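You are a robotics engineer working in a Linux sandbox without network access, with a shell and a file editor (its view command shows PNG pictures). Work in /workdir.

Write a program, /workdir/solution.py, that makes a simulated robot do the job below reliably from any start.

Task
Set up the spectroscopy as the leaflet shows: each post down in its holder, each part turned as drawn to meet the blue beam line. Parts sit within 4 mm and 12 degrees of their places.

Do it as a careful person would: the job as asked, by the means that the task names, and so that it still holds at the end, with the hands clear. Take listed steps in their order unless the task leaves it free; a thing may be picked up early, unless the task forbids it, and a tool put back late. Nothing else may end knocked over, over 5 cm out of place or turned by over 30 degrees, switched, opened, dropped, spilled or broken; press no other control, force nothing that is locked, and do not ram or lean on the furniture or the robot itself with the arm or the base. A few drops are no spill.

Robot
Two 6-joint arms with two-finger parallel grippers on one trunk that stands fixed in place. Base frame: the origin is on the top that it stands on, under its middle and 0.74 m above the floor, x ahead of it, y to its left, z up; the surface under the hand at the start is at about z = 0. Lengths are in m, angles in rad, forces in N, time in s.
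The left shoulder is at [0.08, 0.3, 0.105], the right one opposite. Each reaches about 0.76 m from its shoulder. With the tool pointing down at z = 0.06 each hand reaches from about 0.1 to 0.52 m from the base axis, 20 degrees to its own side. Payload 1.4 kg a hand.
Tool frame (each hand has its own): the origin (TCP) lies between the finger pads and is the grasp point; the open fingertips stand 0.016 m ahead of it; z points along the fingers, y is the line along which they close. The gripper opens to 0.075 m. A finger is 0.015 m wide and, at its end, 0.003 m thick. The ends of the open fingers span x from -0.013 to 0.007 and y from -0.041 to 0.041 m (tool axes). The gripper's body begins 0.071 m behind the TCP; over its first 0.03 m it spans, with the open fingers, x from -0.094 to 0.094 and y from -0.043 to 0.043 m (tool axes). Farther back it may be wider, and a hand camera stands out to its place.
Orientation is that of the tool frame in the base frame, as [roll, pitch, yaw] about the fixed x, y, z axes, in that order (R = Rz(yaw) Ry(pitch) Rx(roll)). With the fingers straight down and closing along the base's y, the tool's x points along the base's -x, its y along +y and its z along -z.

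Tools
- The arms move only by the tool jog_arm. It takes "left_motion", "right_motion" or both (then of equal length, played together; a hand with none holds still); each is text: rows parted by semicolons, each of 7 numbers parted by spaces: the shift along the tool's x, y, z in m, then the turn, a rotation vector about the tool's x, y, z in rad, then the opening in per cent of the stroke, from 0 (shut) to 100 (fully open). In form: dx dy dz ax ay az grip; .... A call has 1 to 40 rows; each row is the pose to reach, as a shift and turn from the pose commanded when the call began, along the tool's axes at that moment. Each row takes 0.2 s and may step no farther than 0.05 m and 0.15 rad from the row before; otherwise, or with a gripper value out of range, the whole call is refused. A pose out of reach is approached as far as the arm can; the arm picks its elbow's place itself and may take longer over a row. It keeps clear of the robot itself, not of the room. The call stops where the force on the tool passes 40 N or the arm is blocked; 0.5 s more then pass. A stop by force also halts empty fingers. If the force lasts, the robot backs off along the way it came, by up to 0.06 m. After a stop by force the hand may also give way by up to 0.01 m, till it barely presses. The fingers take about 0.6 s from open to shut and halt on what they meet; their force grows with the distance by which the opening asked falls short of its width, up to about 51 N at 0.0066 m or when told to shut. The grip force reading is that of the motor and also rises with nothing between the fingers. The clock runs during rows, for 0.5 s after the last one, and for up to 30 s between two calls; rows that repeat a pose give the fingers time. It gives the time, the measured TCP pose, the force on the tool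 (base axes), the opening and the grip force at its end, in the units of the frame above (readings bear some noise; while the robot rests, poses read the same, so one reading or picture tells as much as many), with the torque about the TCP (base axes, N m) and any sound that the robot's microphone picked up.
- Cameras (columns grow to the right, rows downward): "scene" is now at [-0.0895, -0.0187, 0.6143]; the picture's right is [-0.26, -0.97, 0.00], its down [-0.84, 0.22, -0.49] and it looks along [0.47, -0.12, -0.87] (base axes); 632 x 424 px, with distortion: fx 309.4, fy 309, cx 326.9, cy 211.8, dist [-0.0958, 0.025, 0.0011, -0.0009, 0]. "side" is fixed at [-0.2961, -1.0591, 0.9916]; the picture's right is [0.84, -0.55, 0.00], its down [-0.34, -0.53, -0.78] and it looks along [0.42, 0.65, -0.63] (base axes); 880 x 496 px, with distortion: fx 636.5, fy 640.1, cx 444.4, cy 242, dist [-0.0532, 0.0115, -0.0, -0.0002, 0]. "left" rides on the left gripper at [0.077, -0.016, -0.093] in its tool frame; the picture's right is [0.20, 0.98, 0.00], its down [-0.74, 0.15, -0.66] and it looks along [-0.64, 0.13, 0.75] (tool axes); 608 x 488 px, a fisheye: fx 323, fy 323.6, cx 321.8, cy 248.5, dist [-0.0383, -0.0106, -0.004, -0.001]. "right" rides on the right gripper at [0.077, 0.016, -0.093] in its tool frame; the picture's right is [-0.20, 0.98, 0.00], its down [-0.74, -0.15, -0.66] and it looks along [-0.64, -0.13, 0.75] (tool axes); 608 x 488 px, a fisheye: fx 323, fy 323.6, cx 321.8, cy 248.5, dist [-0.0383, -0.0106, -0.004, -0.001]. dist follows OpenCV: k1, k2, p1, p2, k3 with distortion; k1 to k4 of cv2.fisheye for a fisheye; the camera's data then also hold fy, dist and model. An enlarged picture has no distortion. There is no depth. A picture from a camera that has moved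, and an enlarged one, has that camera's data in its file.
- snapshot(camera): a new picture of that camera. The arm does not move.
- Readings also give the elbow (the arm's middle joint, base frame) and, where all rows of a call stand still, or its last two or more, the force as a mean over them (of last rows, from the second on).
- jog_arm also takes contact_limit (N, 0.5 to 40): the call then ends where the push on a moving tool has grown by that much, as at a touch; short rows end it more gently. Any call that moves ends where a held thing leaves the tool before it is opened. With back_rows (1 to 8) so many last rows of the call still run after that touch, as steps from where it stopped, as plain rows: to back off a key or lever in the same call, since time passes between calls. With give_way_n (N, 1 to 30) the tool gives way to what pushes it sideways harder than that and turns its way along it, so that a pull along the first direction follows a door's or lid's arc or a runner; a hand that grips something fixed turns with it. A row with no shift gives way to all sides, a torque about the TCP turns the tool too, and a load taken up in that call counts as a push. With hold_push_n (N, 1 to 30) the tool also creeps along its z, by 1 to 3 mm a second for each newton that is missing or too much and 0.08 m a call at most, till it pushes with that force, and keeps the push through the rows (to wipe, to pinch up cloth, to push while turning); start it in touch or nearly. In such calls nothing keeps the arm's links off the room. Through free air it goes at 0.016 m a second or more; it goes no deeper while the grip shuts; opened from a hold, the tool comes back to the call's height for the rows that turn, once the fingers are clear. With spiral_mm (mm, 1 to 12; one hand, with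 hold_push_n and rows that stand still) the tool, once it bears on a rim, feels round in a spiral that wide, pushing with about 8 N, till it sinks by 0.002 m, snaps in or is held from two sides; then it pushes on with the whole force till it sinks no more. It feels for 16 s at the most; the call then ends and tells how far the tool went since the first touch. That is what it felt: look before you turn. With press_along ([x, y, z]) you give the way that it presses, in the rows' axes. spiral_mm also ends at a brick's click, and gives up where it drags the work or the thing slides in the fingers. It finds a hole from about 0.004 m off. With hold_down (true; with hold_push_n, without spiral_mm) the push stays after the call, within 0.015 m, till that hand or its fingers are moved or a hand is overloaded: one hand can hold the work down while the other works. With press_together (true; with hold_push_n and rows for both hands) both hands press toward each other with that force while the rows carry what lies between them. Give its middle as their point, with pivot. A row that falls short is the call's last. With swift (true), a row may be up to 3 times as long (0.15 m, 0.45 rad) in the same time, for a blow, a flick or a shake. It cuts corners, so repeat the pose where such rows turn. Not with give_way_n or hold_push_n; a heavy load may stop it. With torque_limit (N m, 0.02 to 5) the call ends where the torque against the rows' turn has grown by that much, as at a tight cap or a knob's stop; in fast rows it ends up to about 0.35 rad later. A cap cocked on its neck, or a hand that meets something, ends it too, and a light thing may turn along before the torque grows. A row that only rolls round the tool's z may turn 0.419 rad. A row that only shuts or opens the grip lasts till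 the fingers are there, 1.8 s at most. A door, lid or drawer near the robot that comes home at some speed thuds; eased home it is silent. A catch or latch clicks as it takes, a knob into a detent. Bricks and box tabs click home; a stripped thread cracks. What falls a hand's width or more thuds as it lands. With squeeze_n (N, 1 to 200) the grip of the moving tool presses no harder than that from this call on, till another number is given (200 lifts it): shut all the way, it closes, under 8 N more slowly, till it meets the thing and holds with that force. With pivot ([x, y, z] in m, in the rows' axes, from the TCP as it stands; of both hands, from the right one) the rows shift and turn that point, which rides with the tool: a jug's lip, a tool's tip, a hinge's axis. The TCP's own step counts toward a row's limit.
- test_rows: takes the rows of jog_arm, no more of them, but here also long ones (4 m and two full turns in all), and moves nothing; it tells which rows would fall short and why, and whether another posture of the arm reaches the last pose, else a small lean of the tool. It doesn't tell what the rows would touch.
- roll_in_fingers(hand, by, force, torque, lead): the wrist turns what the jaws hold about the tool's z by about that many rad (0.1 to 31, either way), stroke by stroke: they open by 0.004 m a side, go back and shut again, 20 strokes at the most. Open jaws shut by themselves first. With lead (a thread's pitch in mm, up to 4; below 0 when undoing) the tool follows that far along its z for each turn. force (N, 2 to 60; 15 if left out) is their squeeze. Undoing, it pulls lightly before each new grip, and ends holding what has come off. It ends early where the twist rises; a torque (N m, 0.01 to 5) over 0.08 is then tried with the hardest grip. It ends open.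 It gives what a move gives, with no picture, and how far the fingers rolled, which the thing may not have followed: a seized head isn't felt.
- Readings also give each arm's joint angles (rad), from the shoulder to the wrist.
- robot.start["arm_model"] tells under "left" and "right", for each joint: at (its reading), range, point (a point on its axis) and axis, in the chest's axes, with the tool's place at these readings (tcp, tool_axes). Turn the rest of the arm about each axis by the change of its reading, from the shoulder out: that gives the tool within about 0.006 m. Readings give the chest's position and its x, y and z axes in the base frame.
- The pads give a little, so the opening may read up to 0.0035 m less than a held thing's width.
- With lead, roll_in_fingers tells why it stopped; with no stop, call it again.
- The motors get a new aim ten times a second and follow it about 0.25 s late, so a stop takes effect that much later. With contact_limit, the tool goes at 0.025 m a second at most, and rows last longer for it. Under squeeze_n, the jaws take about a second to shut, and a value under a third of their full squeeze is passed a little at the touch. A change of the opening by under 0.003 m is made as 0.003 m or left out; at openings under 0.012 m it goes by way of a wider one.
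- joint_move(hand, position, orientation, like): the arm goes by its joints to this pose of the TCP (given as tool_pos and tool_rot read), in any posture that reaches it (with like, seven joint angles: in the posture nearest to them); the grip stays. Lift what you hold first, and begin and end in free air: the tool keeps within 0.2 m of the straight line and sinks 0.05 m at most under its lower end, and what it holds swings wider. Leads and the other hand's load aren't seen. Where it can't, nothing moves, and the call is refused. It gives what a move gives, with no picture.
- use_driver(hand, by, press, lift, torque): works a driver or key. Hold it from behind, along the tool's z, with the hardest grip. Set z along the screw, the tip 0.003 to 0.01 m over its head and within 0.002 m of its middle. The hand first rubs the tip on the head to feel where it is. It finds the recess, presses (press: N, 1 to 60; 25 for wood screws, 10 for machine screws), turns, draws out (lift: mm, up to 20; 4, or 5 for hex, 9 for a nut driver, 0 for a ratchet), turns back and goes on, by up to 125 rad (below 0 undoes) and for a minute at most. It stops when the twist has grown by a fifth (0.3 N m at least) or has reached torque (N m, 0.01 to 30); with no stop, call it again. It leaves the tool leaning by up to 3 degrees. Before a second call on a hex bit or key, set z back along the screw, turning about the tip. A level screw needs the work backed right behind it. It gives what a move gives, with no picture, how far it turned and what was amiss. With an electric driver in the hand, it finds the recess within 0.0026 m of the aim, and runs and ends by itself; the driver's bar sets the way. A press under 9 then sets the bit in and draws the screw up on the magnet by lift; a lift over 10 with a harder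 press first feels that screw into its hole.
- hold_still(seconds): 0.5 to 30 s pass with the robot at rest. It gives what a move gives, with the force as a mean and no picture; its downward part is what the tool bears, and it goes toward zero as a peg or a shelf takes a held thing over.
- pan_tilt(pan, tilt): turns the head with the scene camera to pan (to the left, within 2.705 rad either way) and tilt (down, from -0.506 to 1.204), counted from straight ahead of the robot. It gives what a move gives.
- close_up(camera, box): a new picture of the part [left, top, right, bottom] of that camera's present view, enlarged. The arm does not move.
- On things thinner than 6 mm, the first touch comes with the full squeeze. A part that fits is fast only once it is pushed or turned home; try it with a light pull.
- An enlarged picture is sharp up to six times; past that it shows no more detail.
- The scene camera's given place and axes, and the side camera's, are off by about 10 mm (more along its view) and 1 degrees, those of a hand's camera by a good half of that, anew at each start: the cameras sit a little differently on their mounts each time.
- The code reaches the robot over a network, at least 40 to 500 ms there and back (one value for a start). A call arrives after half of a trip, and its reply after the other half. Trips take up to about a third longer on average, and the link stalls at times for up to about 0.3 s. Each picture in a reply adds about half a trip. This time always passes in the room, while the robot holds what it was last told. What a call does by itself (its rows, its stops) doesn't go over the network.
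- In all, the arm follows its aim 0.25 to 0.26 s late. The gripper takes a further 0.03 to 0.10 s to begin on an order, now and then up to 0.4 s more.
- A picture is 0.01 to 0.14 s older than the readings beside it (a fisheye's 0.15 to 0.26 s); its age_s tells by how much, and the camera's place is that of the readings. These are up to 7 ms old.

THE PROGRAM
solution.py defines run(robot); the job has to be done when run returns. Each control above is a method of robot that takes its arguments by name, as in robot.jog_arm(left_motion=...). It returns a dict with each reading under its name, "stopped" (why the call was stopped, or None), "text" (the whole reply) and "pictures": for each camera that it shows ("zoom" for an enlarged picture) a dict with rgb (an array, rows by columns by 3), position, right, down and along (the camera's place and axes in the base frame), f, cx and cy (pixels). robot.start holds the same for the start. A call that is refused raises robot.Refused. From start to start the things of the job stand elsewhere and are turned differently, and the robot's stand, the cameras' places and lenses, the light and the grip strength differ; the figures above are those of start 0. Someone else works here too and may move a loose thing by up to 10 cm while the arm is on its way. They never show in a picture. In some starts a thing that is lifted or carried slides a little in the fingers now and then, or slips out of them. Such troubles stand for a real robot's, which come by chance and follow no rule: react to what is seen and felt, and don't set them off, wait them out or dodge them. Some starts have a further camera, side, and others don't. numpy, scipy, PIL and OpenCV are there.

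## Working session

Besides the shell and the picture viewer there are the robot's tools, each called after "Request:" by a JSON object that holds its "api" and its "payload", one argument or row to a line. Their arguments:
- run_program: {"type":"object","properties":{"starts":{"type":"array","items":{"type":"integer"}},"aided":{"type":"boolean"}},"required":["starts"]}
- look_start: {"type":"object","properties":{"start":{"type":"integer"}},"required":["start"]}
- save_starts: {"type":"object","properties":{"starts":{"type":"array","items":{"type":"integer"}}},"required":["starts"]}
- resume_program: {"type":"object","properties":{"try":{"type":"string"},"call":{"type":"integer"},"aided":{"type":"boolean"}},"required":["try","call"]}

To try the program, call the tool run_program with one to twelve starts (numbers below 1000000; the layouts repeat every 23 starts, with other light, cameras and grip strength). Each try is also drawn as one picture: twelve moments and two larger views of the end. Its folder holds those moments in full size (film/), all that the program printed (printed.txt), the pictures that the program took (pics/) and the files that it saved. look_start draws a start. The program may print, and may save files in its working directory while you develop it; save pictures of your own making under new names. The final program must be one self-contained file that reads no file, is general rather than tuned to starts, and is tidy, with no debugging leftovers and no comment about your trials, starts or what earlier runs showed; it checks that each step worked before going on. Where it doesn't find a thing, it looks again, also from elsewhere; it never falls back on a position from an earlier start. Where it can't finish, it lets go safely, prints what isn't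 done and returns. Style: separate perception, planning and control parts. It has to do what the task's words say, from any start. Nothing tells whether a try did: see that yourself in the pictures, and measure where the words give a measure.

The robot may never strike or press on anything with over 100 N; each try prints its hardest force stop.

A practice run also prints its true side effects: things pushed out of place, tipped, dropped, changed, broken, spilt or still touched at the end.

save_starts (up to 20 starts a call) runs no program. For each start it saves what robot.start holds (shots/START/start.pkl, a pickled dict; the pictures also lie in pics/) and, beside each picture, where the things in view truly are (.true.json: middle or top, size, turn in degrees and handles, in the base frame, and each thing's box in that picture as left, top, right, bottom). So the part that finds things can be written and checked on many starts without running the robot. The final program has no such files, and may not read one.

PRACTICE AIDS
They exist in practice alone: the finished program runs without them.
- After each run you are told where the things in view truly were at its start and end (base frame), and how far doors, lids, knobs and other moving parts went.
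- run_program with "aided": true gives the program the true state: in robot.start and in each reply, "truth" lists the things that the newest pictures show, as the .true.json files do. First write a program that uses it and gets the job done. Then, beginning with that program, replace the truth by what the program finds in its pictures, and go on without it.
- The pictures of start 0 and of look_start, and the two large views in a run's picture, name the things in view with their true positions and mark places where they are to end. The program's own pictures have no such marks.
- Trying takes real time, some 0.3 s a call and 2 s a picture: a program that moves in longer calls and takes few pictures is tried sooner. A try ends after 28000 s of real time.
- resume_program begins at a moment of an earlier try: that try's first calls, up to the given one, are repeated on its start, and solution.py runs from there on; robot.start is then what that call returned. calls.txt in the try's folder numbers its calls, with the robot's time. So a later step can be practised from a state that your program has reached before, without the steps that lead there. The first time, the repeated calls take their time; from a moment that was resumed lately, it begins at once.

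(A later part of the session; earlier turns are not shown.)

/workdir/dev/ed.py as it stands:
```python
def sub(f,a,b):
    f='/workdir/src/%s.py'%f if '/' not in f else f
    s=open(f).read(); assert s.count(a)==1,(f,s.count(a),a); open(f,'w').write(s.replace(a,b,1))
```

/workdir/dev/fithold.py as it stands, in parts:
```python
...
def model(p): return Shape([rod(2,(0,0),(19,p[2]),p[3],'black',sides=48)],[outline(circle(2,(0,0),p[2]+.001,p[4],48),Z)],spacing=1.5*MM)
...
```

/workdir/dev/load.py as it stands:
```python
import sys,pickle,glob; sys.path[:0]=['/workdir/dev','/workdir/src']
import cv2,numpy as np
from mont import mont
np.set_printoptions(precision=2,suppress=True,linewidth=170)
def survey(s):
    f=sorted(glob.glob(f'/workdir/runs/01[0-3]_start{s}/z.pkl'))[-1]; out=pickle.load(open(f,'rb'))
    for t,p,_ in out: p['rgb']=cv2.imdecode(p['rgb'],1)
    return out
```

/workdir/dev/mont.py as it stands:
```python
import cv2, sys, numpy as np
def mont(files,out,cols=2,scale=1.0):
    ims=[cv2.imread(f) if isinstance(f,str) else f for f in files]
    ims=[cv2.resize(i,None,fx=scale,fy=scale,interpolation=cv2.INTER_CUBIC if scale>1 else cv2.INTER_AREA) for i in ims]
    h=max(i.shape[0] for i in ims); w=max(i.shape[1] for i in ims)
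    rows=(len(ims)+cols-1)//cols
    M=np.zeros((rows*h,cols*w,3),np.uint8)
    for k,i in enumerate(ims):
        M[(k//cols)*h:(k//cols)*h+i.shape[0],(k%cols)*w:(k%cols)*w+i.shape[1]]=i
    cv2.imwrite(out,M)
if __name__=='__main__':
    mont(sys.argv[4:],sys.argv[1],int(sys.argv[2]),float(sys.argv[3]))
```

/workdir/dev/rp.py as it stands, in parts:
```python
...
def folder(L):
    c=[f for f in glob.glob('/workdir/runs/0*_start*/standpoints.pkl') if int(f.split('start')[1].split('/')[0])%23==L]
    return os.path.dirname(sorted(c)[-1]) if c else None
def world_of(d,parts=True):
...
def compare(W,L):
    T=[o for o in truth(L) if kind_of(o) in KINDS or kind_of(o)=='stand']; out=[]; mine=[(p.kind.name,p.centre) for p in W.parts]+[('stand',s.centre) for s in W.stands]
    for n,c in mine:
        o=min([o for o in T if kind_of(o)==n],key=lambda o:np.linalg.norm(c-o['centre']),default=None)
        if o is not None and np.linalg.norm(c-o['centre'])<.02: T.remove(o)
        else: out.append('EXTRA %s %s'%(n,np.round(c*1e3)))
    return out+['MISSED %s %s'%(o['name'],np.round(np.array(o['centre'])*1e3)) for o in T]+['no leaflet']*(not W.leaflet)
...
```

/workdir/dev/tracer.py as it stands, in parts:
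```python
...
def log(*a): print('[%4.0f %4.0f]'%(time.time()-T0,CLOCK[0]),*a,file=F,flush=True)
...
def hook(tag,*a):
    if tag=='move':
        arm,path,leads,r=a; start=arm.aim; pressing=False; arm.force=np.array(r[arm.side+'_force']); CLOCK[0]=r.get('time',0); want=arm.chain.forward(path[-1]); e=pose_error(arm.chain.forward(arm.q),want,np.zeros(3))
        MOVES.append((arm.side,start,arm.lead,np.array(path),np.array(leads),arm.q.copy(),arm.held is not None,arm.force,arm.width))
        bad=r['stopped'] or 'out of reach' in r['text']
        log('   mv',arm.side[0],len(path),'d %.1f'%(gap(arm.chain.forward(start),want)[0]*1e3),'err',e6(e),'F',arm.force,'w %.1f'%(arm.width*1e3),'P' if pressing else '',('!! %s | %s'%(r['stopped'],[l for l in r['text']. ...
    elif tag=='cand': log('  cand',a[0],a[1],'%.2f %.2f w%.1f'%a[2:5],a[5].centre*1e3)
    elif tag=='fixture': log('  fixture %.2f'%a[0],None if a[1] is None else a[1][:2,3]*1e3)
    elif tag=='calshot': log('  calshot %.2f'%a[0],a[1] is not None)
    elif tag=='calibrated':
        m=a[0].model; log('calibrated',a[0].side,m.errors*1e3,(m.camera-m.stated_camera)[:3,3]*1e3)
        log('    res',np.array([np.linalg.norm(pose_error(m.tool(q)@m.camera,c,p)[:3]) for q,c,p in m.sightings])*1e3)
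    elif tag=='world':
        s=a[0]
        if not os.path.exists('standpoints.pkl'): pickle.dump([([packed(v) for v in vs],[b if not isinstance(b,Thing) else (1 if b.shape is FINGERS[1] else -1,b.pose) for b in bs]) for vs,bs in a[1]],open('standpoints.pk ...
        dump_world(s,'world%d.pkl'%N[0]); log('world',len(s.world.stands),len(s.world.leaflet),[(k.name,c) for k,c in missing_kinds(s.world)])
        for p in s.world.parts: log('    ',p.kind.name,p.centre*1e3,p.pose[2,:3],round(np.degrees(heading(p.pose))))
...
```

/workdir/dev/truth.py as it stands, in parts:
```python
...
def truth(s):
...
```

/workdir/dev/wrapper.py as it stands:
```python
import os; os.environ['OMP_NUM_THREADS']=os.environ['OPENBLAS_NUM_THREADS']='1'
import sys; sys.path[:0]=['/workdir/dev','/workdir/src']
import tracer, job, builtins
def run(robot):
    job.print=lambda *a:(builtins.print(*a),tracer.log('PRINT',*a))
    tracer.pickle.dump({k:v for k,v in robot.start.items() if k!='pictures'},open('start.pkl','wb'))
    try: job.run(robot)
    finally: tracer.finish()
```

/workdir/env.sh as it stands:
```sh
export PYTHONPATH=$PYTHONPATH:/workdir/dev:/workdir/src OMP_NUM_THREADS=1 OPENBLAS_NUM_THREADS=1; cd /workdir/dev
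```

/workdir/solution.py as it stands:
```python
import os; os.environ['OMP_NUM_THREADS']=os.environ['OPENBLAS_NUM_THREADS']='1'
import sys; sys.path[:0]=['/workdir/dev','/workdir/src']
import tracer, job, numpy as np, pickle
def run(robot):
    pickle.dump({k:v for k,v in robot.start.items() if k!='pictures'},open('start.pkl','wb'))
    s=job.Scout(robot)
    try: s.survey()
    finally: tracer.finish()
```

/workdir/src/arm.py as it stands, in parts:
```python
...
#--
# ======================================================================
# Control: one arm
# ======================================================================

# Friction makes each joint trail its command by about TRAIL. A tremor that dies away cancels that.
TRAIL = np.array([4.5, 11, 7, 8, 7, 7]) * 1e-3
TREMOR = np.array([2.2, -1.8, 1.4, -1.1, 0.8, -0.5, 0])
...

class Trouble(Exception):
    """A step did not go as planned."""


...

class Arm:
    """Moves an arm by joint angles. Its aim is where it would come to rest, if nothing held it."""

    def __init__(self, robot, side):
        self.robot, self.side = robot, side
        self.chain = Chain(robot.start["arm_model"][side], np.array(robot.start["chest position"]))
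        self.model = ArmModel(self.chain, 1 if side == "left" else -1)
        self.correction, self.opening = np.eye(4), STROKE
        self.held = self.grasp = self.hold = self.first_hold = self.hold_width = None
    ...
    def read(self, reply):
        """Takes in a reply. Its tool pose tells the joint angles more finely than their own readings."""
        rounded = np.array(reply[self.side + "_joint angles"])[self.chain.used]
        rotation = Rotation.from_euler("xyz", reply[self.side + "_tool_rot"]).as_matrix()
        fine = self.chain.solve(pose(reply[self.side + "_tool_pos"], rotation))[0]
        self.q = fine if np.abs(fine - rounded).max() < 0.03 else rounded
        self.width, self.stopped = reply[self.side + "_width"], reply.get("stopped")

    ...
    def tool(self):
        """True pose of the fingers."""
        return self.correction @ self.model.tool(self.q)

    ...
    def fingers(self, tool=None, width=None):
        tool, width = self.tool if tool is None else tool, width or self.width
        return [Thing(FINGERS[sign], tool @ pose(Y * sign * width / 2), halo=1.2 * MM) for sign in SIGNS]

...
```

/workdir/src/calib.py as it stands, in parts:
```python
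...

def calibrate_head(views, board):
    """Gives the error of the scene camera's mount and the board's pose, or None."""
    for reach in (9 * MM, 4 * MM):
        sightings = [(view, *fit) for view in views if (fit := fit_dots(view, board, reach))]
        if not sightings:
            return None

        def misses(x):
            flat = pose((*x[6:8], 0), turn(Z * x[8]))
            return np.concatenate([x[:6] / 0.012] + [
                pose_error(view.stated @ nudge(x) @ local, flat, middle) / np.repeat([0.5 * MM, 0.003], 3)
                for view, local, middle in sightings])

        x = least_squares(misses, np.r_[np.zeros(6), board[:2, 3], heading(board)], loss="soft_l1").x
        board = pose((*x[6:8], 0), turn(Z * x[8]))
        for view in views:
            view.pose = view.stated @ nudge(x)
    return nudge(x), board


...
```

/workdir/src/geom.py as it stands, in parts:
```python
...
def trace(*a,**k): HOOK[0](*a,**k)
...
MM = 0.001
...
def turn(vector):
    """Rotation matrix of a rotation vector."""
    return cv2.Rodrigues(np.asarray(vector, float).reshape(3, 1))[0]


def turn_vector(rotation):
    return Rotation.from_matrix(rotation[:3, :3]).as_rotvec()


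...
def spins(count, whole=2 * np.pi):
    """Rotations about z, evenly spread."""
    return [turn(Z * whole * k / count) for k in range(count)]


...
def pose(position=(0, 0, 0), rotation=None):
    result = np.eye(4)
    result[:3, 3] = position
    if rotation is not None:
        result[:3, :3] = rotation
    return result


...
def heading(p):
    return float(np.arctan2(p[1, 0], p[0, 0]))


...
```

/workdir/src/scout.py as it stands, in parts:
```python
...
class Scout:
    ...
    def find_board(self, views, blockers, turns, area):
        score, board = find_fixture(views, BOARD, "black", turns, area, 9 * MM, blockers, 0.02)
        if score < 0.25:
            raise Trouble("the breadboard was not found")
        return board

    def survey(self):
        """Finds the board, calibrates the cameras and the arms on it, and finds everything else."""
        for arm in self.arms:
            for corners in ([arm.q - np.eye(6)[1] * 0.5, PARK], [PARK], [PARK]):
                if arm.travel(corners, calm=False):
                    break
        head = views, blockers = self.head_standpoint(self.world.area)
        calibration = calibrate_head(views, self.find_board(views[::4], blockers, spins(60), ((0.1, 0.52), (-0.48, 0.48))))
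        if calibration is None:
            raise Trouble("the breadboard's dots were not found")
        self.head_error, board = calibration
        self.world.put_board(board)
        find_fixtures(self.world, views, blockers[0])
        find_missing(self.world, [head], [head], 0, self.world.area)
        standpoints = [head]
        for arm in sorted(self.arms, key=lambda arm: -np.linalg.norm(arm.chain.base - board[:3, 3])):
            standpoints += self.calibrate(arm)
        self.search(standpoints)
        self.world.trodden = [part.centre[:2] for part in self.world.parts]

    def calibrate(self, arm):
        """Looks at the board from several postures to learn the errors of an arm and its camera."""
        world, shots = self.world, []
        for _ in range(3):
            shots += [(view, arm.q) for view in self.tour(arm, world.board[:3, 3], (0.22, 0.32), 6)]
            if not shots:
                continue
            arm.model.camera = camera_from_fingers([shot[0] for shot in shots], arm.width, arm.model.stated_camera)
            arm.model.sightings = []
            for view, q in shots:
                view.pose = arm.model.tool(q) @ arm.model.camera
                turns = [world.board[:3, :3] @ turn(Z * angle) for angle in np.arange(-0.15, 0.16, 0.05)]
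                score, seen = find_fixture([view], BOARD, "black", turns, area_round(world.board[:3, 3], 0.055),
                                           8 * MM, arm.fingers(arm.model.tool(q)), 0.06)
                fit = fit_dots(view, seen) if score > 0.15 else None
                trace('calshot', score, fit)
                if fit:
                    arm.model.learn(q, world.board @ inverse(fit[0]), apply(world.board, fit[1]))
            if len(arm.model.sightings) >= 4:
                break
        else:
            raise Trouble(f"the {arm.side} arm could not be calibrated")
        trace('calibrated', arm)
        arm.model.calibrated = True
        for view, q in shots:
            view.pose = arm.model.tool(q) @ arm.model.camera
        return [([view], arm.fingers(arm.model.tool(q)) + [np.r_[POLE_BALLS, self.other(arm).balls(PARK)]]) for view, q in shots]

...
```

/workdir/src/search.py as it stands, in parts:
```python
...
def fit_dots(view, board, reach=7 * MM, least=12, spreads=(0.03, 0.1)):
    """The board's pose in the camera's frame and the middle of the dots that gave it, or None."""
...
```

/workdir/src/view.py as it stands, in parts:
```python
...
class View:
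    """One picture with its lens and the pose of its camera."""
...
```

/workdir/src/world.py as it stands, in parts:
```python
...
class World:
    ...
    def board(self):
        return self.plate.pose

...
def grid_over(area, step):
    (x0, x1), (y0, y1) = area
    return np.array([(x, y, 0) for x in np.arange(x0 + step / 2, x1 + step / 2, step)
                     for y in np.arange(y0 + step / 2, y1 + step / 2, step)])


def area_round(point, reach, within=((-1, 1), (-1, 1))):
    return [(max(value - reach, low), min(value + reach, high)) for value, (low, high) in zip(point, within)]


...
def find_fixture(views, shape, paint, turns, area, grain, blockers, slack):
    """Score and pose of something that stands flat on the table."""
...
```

```bash
. /workdir/env.sh; cp wrapper.py ../solution.py; python - <<'E'
from rp import *
for L in (4,11,13,14,15,16,17,18,19,20,21):
    d=folder(L); arms,W=world_of(d); print(L,compare(W,L),len(W.stands))
E
grep -v " mv \|dots\|calshot" ../runs/021_start22/log.txt | awk '!/cand/ || /mirror|iris|detector|cube |cell|jacket/' | cut -c1-110 | tail -50
```

```text
4 ['EXTRA waveplate [309. 664.  48.]', 'EXTRA stand [291. -30.   7.]', 'MISSED gold waveplate [291. 652.  48.]'] 3
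11 [] 3
13 ['EXTRA stand [ 286. -530.    7.]'] 3
14 [] 3
15 ['EXTRA stand [ 295. -596.    7.]', 'MISSED cell rest [ 296. -217.    7.]'] 3
16 [] 3
17 ['EXTRA stand [376.  38.  13.]'] 3
18 ['EXTRA stand [273. -37.   7.]'] 3
19 [] 3
20 [] 3
21 [] 3
[ 339  352]   cand iris 0 0.19 0.06 w3.9 [414.3 566.2  50.4]
[ 339  352]   cand cube 0 0.26 0.19 w3.4 [436.8 572.7   8.9]
[ 339  352]   cand cube 0 0.18 0.07 w3.2 [446.4 596.5  10.1]
[ 340  352]   cand jacket 1 0.20 0.00 w4.1 [344.5 317.3  26.3]
[ 341  352]   cand iris 1 0.25 0.02 w3.5 [385.3 598.4  15.8]
[ 341  352]   cand iris 1 0.22 0.01 w2.8 [357.  672.8  10.6]
[ 341  352]   cand iris 1 0.18 0.03 w2.7 [412.4 670.6  13.6]
[ 342  352]   cand cube 1 0.39 0.11 w3.8 [355.5 421.5   9.8]
[ 342  352]   cand cube 1 0.22 0.10 w4.3 [354.5 342.5  10. ]
[ 342  352]   cand cube 1 0.19 0.06 w2.6 [428.6 674.2  10.3]
[ 343  352]   cand iris 1 0.25 0.11 w3.2 [442.2 298.   16. ]
[ 343  352]   cand iris 1 0.22 0.07 w3.3 [431.  601.4  13.4]
[ 343  352]   cand iris 1 0.21 0.06 w3.7 [415.  559.1  13.9]
[ 344  352]   cand cube 1 0.38 0.12 w3.2 [446.4 596.6  10. ]
[ 344  352]   cand cube 1 0.33 0.12 w3.5 [434.7 567.4  10. ]
[ 344  352]   cand cube 1 0.21 0.07 w3.8 [421.4 527.9  10. ]
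[ 355  374]   cand cell 0 0.13 0.10 w3.8 [550.9  48.5  12.6]
[ 356  374]   cand iris 0 0.27 0.18 w4.2 [366.2 187.4  54.7]
[ 356  374]   cand iris 0 0.20 0.07 w5.0 [428.8 231.   77.9]
[ 357  374]   cand iris 0 0.15 0.07 w4.7 [346.6 271.4  54.5]
[ 357  374]   cand cube 0 0.27 0.08 w2.7 [664.2 -49.2  10.9]
[ 357  374]   cand cube 0 0.27 0.19 w3.8 [372.1 116.3  33.3]
[ 357  374]   cand cube 0 0.25 0.13 w3.2 [552.5 -33.   10. ]
[ 358  374]   cand iris 0 0.19 0.09 w4.5 [424.8 173.9  54.5]
[ 359  374]   cand cube 0 0.25 0.14 w3.7 [562.3  22.9  10.2]
[ 359  374]   cand cube 0 0.25 0.11 w3.4 [672.3  71.1   8.4]
[ 359  374]   cand cube 0 0.21 0.12 w3.9 [581.9  77.6  10.1]
[ 361  374]   cand iris 1 0.32 0.03 w3.5 [667.1 106.7  12.6]
[ 362  374]   cand cube 1 0.34 0.11 w3.5 [656.2  91.1   9.9]
[ 362  374]   cand cube 1 0.32 0.12 w2.8 [658.6 -44.1  13.4]
[ 362  374]   cand cube 1 0.31 0.22 w2.7 [372.1 114.4  32.7]
[ 363  374]   cand cell 1 0.15 0.09 w4.4 [550.6  75.9  37.3]
[ 364  374]   cand iris 1 0.28 0.06 w3.5 [405.2 371.7  13.7]
[ 364  374]   cand iris 1 0.21 0.08 w3.4 [625.1 118.1  13.6]
[ 364  374]   cand iris 1 0.20 0.04 w3.4 [675.6 103.6  12.3]
[ 365  374]   cand cube 1 0.37 0.12 w3.4 [664.1  89.7   7.9]
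[ 365  374]   cand cube 1 0.33 0.16 w4.1 [371.3  79.2  32.7]
[ 366  374]   cand cube 1 0.24 0.14 w4.1 [532.9  81.   10.2]
[ 383  409]   cand cell 0 0.14 0.11 w2.0 [234.9 -92.4  12.3]
[ 384  409]   cand iris 0 0.46 0.24 w4.7 [  71.3 -186.    44.5]
[ 384  409]   cand iris 0 0.20 0.14 w3.7 [ 380.  -241.7   51. ]
[ 385  409]   cand cell 1 0.16 0.16 w3.3 [212.2 -87.5  36. ]
[ 385  409]   cand cell 1 0.14 0.05 w2.6 [317.6 -86.6  36.2]
[ 387  409]   cand iris 1 0.20 0.05 w4.1 [  63.4 -183.    12.8]
[ 387  409]   cand iris 1 0.20 0.06 w3.6 [  16.9 -216.9   13.7]
[ 388  409]   cand iris 1 0.18 0.15 w3.2 [ 390.5 -261.9   11.1]
[ 388  409]   cand cube 1 0.28 0.23 w3.9 [186.1 -94.5  32.1]
[ 389  409]   cand cube 1 0.27 0.15 w4.4 [116.7 -96.   33.1]
[ 389  409]   cand cube 1 0.24 0.15 w4.4 [139.4 -95.4  32.8]
[ 397  427] RSS 465 CPU 143
```

```bash
. /workdir/env.sh; grep -v " mv \|cand" ../runs/021_start22/log.txt | cut -c1-190 | head -60; grep cand ../runs/021_start22/log.txt | head -30 | cut -c1-100; ls ../runs/021_start22/pics | head -30
```

```text
[  21   10]   fixture 0.73 [359.7 217.3]
[  22   10]   fixture 0.21 [634.1 781.3]
[  23   10]   fixture 0.15 [ 351.6 -260.4]
[  72   65]   calshot 0.53 True
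[  72   65]   calshot 0.52 True
[  72   65]   calshot 0.50 True
[  72   65]   calshot 0.60 True
[  72   65]   calshot 0.53 True
[  73   65]   calshot 0.58 True
[  73   65] calibrated right [-11.5 -15.   -2.8  -6.7 -21.8 -10.9  10.   11.4   9.4  20.2 -35.2  52.8  -0.7   0.1  -0.9   2.5  -1.4   1.7] [10.2  3.8 -7.5]
[  73   65]     res [0.2 1.2 1.2 0.3 0.3 0.4]
[  97  108]   calshot 0.49 True
[  97  108]   calshot 0.55 True
[  97  108]   calshot 0.54 True
[  97  108]   calshot 0.54 True
[  97  108]   calshot 0.45 True
[  97  108]   calshot 0.54 True
[  97  108] calibrated left [-17.6 -10.5  -1.7   5.4 -17.9  10.7   7.3   7.9   6.7  10.   15.2 -29.2  -0.1   0.1  -0.1   1.5  -1.6   0.9] [-1.6  5.5 -1.1]
[  97  108]     res [0.5 0.4 0.2 0.7 0.3 0.5]
[ 397  427] RSS 465 CPU 143
[  28   10]   cand mirror 0 0.44 0.40 w1.0 [ 391.4 -177.1   20.3]
[  28   10]   cand mirror 0 0.37 0.31 w0.7 [152.3 200.1  21.1]
[  28   10]   cand mirror 0 0.15 0.13 w0.7 [166.6 198.2  44.4]
[  28   10]   cand mirror 0 0.14 0.11 w0.9 [196.4 206.1  21.9]
[  30   10]   cand detector 0 0.52 0.39 w0.8 [ 122.  -223.4   52.3]
[  32   10]   cand waveplate 0 0.55 0.46 w1.0 [370.6 317.5  47.4]
[  34   10]   cand collimator 0 0.64 0.53 w1.0 [382.6 372.6  45.3]
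[  35   10]   cand cell 0 0.30 0.24 w0.9 [694.7  77.9  12.2]
[  35   10]   cand cell 0 0.15 0.14 w1.0 [ 534.2 -187.4   15.6]
[  35   10]   cand cell 0 0.14 0.13 w1.0 [566.1  98.3  12.2]
[  36   10]   cand jacket 0 0.23 0.17 w0.7 [-97.3 328.7  15.7]
[  36   10]   cand jacket 0 0.14 0.08 w0.2 [-99.4 226.   16.2]
[  36   10]   cand jacket 0 0.14 0.06 w0.2 [-80.1 230.8  15.7]
[  42   10]   cand cradle 0 0.42 0.32 w0.8 [287.3 361.4  35.9]
[  42   10]   cand cradle 0 0.20 0.15 w0.7 [ 705.1 -230.2   35.7]
[  42   10]   cand cradle 0 0.19 0.16 w1.0 [454.2  96.4  35.6]
[  44   10]   cand iris 0 0.21 0.16 w0.7 [587.7 667.2  50.3]
[  45   10]   cand iris 0 0.19 0.15 w0.8 [528.  671.8  50.4]
[  45   10]   cand iris 0 0.14 0.11 w1.0 [384.4 149.4  50.5]
[  48   10]   cand cube 0 0.36 0.33 w0.9 [696.  144.4  10.6]
[  48   10]   cand cube 0 0.23 0.20 w1.0 [587.2  71.   10. ]
[  48   10]   cand cube 0 0.20 0.17 w1.0 [575.   96.9   8.9]
[  99  108]   cand mirror 0 0.44 0.38 w3.6 [ 391.4 -177.1   20.3]
[ 100  108]   cand mirror 0 0.37 0.13 w3.2 [152.3 200.1  21.1]
[ 100  108]   cand mirror 0 0.15 0.07 w3.5 [166.6 198.2  44.4]
[ 100  108]   cand mirror 0 0.14 0.16 w3.3 [196.4 206.1  21.9]
[ 101  108]   cand cell 0 0.30 0.19 w1.3 [694.7  77.9  12.2]
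[ 101  108]   cand cell 0 0.15 0.13 w2.1 [ 534.2 -187.4   15.6]
[ 101  108]   cand cell 0 0.14 0.10 w2.1 [566.1  98.3  12.2]
[ 101  108]   cand jacket 0 0.23 0.10 w1.3 [-97.3 328.7  15.7]
000_left.json
000_left.png
000_right.json
000_right.png
000_scene.json
000_scene.png
000_side.json
000_side.png
005_scene.json
005_scene.png
006_zoom.json
006_zoom.png
007_zoom.json
007_zoom.png
008_zoom.json
008_zoom.png
010_scene.json
010_scene.png
011_zoom.json
011_zoom.png
012_zoom.json
012_zoom.png
013_zoom.json
013_zoom.png
015_scene.json
015_scene.png
016_zoom.json
016_zoom.png
017_zoom.json
017_zoom.png
```

```bash
. /workdir/env.sh; cat > hc.py <<'E'
"""head calibration replay from a run's pics"""
from load import *
from scout import *
import json
def head_views(d):
    fs=sorted(f for f in glob.glob(d+'/pics/*.json') if ('scene' in f or 'zoom' in f) and '000_' not in f)[:20]; out=[]
    for f in fs:
        j=json.load(open(f)); j['rgb']=cv2.imread(f[:-4]+'png')[...,::-1]; out.append(View(j))
    return out
if __name__=='__main__':
    from truth import truth
    for d in sys.argv[1:]:
        V=head_views(d); L=int(d.split('start')[1])%23; t=[o for o in truth(L) if 'board' in o['name']][0]
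        sc,b=find_fixture(V[::4],BOARD,'black',spins(60),((0.1, 0.52), (-0.48, 0.48)),9*MM,[],0.02)
        e,B=calibrate_head(V,b)
        print(d[-11:],'%.2f'%sc,'first',b[:3,3]*1e3,np.degrees(heading(b)).round(1),'cal',B[:2,3]*1e3,np.degrees(heading(B)).round(1),'true',t['centre'],t['yaw'],'head',e[:3,3]*1e3,np.degrees(turn_vector(e)),[i for i,v in enumerate(V) if fit_dots(v,B,4*MM)])
E
python hc.py ../runs/021_start22 ../runs/021_start2[01] ../runs/020_start4; cat ../runs/021_start22/pics/006_zoom.json
```

```text
021_start22 0.66 first [228.26  16.9    0.82] 1.0 cal [231.96  10.51] 1.0 true [0.257, 0.019, 0.028] 1.0 head [ 5.97 16.03 -1.6 ] [ 1.53  0.02 -0.04] [0, 1, 2, 16]
021_start20 0.55 first [293.77 145.9   11.15] -129.0 cal [302.5  151.17] -129.0 true [0.304, 0.15, 0.028] -129.0 head [-0.84  2.61 11.7 ] [ 0.32 -0.03  0.03] [0, 1, 2, 4, 5, 6, 7, 8, 12, 16]
021_start21 0.62 first [ 264.56 -100.84  -13.67] -86.9 cal [255.27 -99.47] -86.9 true [0.253, -0.109, 0.028] -88.0 head [ -1.89  -2.65 -16.85] [-0.31 -0.01  0.01] [0, 1, 2, 4, 8, 12, 13, 14, 16]
/020_start4 0.65 first [333.17 208.66   5.49] -96.5 cal [336.59 221.63] -96.4 true [0.333, 0.228, 0.028] -95.0 head [-6.45 -2.33  9.72] [ 0.16 -0.27  0.2 ] [0, 1, 2, 4, 5, 6, 7, 8, 12, 16]
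{"position": [-0.0823, -0.0, 0.6189], "right": [0.0004, -1.0, 0.0], "down": [-0.8424, -0.0003, -0.5388], "along": [0.5388, 0.0002, -0.8424], "f": 784.9, "cx": 318.5, "cy": 21.6, "age_s": 0.032}
```

```bash
. /workdir/env.sh; python - <<'E'
from ed import sub
sub('world','''    return np.array([(x, y, 0) for x in np.arange(x0 + step / 2, x1 + step / 2, step)
                     for y in np.arange(y0 + step / 2, y1 + step / 2, step)])''','''    return np.reshape([(x, y, 0) for x in np.arange(x0 + step / 2, x1 + step / 2, step)
                       for y in np.arange(y0 + step / 2, y1 + step / 2, step)], (-1, 3))''')
sub('calib','''def calibrate_head(views, board):
    """Gives the error of the scene camera's mount and the board's pose, or None."""
    for reach in (9 * MM, 4 * MM):
        sightings = [(view, *fit) for view in views if (fit := fit_dots(view, board, reach))]
        if not sightings:
            return None
''','''def sight_board(view, board, blockers):
    """Fits the board's dots in a view whose camera may be off by some centimetres and degrees."""
    turns = [board[:3, :3] @ turn(Z * angle) for angle in np.arange(-0.15, 0.16, 0.05)]
    score, seen = find_fixture([view], BOARD, "black", turns, area_round(board[:3, 3], 0.055), 8 * MM, blockers, 0.06)
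    trace('calshot', score)
    return fit_dots(view, seen) if score > 0.2 else None


def calibrate_head(views, board, blockers):
    """Gives the error of the scene camera's mount and the board's pose."""
    for first in (True, False):
        fits = [(view.lens and sight_board(view, board, blockers)) if first else fit_dots(view, board, 4 * MM)
                for view in views]
        sightings = [(view, *fit) for view, fit in zip(views, fits) if fit]
        if not sightings:
            raise Trouble("the breadboard's dots were not found")
''')
s=open('/workdir/src/arm.py').read()
i=s.index('class Trouble'); j=s.index('class Arm:')
exc=s[i:j]; open('/workdir/src/arm.py','w').write(s[:i]+s[j:])
s=open('/workdir/src/geom.py').read()
s=s.replace('#--\n','#--\n# ======================================================================\n# What can go wrong\n# ======================================================================\n\n'+exc,1)
open('/workdir/src/geom.py','w').write(s)
sub('scout','''        calibration = calibrate_head(views, self.find_board(views[::4], blockers, spins(60), ((0.1, 0.52), (-0.48, 0.48))))
        if calibration is None:
            raise Trouble("the breadboard's dots were not found")
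        self.head_error, board = calibration
''','''        board = self.find_board(views[::4], blockers, spins(60), ((0.1, 0.52), (-0.48, 0.48)))
        self.head_error, board = calibrate_head(views, board, blockers)
''')
sub('scout','''                turns = [world.board[:3, :3] @ turn(Z * angle) for angle in np.arange(-0.15, 0.16, 0.05)]
                score, seen = find_fixture([view], BOARD, "black", turns, area_round(world.board[:3, 3], 0.055),
                                           8 * MM, arm.fingers(arm.model.tool(q)), 0.06)
                fit = fit_dots(view, seen) if score > 0.15 else None
                trace('calshot', score, fit)
                if fit:''','''                if fit := sight_board(view, world.board, arm.fingers(arm.model.tool(q))):''')
sub('/workdir/dev/tracer.py',"log('  calshot %.2f'%a[0],a[1] is not None)","log('  calshot %.2f'%a[0])")
sub('/workdir/dev/hc.py',"calibrate_head(V,b)","calibrate_head(V,b,[])")
E
python hc.py ../runs/021_start* ../runs/020_start* ../runs/019_start* ../runs/018_start5[0-9] 2>&1 | cut -c1-200
```

```text
021_start17 0.57 first [ 304.28 -187.12  -20.81] 7.2 cal [ 304.89 -180.63] 6.9 true [0.303, -0.183, 0.028] 6.0 head [ -7.45  -5.61 -10.17] [ 0.29  0.07 -0.01] [0, 1, 2, 4, 8, 12, 13, 14, 15, 16]
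021_start18 0.66 first [370.33 241.66  -7.58] -90.3 cal [373.92 255.16] -90.3 true [0.372, 0.256, 0.028] -90.0 head [ -5.13 -14.74  -1.83] [-0.22 -0.38  0.27] [0, 1, 2, 3, 4, 5, 6, 7, 8, 10, 12, 16]
021_start19 0.65 first [259.23 -93.85   6.54] -89.2 cal [266.13 -88.23] -89.2 true [0.265, -0.086, 0.028] -89.0 head [ 2.31 -3.42  6.76] [-0.13 -0.69  0.34] [0, 1, 2, 4, 8, 12, 13, 14, 16]
021_start20 0.55 first [293.77 145.9   11.15] -129.0 cal [302.5  151.19] -129.0 true [0.304, 0.15, 0.028] -129.0 head [-0.88  2.59 11.7 ] [ 0.32 -0.03  0.02] [0, 1, 2, 4, 5, 6, 7, 8, 12, 16]
021_start21 0.62 first [ 264.56 -100.84  -13.67] -86.9 cal [255.27 -99.47] -86.9 true [0.253, -0.109, 0.028] -88.0 head [ -1.91  -2.66 -16.86] [-0.31 -0.    0.01] [0, 1, 2, 4, 8, 12, 13, 14, 16]
021_start22 0.66 first [228.26  16.9    0.82] 1.0 cal [257.52  23.  ] 0.9 true [0.257, 0.019, 0.028] 1.0 head [-6.84 -5.56 12.09] [ 1.52  0.05 -0.  ] [0, 1, 2, 4, 5, 6, 8, 12, 13, 16]
020_start11 0.67 first [295.24 -28.66 -12.15] -3.0 cal [296.97 -31.21] -3.0 true [0.296, -0.033, 0.028] -3.0 head [  6.26  -1.97 -11.55] [ 0.4  -0.31  0.16] [0, 1, 2, 3, 4, 6, 8, 12, 13, 14, 16]
020_start13 0.56 first [ 311.64 -235.67    2.69] -91.8 cal [ 307.   -246.32] -92.1 true [0.31, -0.243, 0.028] -92.0 head [-1.1   3.47  1.25] [ 0.17  0.97 -0.41] [0, 1, 2, 4, 8, 12, 13, 14, 15, 16]
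020_start14 0.64 first [242.42  81.38  -4.24] -91.8 cal [242.34  70.27] -91.8 true [0.243, 0.077, 0.028] -91.0 head [ 2.28  3.41 -6.96] [ 0.47  0.71 -0.37] [0, 1, 2, 4, 5, 6, 8, 12, 16]
020_start15 0.64 first [307.82  71.14  -0.58] -90.6 cal [305.68  78.71] -90.7 true [0.307, 0.077, 0.028] -91.0 head [-7.08 -0.53 -3.14] [-0.25 -0.02  0.04] [0, 1, 2, 4, 5, 6, 8, 12, 14, 16]
020_start16 0.68 first [266.43 140.05  -8.44] 177.2 cal [263.69 140.83] 177.2 true [0.265, 0.141, 0.028] 177.0 head [ -5.51   3.88 -10.06] [ 0.44  0.24 -0.12] [0, 1, 2, 4, 5, 6, 8, 12, 16]
/020_start4 0.65 first [333.17 208.66   5.49] -96.5 cal [336.59 221.65] -96.4 true [0.333, 0.228, 0.028] -95.0 head [-6.53 -2.3   9.7 ] [ 0.16 -0.26  0.19] [0, 1, 2, 4, 5, 6, 7, 8, 12, 16]
019_start49 0.66 first [256.3  -34.68  -5.96] -5.6 cal [259.25 -28.61] -5.6 true [0.258, -0.031, 0.028] -6.0 head [-3.28 -4.96 -5.55] [-0.   -0.23  0.17] [0, 1, 2, 4, 5, 8, 12, 13, 14, 16]
019_start51 0.63 first [284.91  71.09 -13.72] -171.0 cal [280.5   63.16] -171.0 true [0.282, 0.063, 0.028] -171.0 head [  1.34  -6.5  -13.31] [-0.2   0.49 -0.29] [0, 1, 2, 4, 5, 6, 8, 12, 16]
019_start53 0.63 first [338.71 269.24   7.29] -89.8 cal [330.29 261.21] -89.8 true [0.33, 0.26, 0.028] -90.0 head [-8.71  1.84 -2.03] [-0.92  0.9  -0.35] [0, 1, 2, 4, 5, 6, 7, 8, 10, 12, 16]
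018_start50 0.64 first [336.04 220.23   4.88] -95.6 cal [332.91 226.7 ] -95.4 true [0.333, 0.228, 0.028] -95.0 head [0.88 8.14 5.19] [ 0.41 -0.63  0.33] [0, 1, 2, 4, 5, 6, 7, 8, 12, 16]
018_start51 0.62 first [285.11  71.06 -13.76] -171.0 cal [280.52  63.2 ] -171.0 true [0.282, 0.063, 0.028] -171.0 head [  1.35  -6.38 -13.3 ] [-0.19  0.49 -0.28] [0, 1, 2, 4, 5, 6, 8, 12, 16]
018_start52 0.63 first [ 319.52 -134.73    1.61] -90.0 cal [ 330.12 -142.  ] -90.1 true [0.33, -0.14, 0.028] -90.0 head [ 1.73 -3.35  7.27] [ 0.43 -0.04  0.02] [0, 1, 2, 4, 8, 12, 13, 14, 16]
018_start53 0.64 first [338.62 269.22   7.56] -89.7 cal [330.25 261.23] -89.8 true [0.33, 0.26, 0.028] -90.0 head [-8.93  1.84 -2.02] [-0.92  0.91 -0.35] [0, 1, 2, 4, 5, 6, 7, 8, 10, 12, 16]
018_start54 0.65 first [249.04  51.74  -7.75] 176.8 cal [268.2   49.76] 176.9 true [0.266, 0.057, 0.028] 178.0 head [-2.39 -7.39  2.94] [ 0.98  0.34 -0.19] [0, 1, 2, 4, 5, 6, 8, 12, 16]
018_start55 0.66 first [ 288.87 -150.6    11.45] -82.1 cal [ 289.56 -155.92] -81.9 true [0.294, -0.148, 0.028] -81.0 head [3.03 0.14 7.72] [-0.34  0.12 -0.09] [0, 1, 2, 4, 8, 12, 13, 14, 16]
018_start56 0.58 first [249.57  96.89  -2.28] -168.5 cal [246.77  92.01] -168.5 true [0.249, 0.089, 0.028] -169.0 head [-3.56 -8.43 -1.32] [-0.75  0.63 -0.31] [0, 1, 2, 4, 5, 6, 8, 12, 16]
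018_start57 0.63 first [295.3  -32.2   10.16] -3.4 cal [297.31 -34.86] -3.3 true [0.296, -0.033, 0.028] -3.0 head [ 0.72 -5.53  9.48] [-0.84  0.13 -0.09] [0, 1, 2, 3, 4, 8, 12, 13, 14, 16]
018_start58 0.66 first [313.7  -32.   -14.18] -90.4 cal [329.11 -41.67] -90.3 true [0.33, -0.04, 0.028] -90.0 head [  0.7  -11.51  -3.53] [ 0.6   0.67 -0.35] [0, 1, 2, 4, 6, 8, 12, 13, 14, 16]
018_start59 0.56 first [ 311.68 -241.52   -5.18] -92.0 cal [ 310.87 -244.4 ] -91.8 true [0.31, -0.243, 0.028] -92.0 head [ 0.06 -0.26 -7.11] [ 0.15  0.19 -0.12] [0, 1, 2, 4, 8, 12, 13, 14, 15, 16]
```

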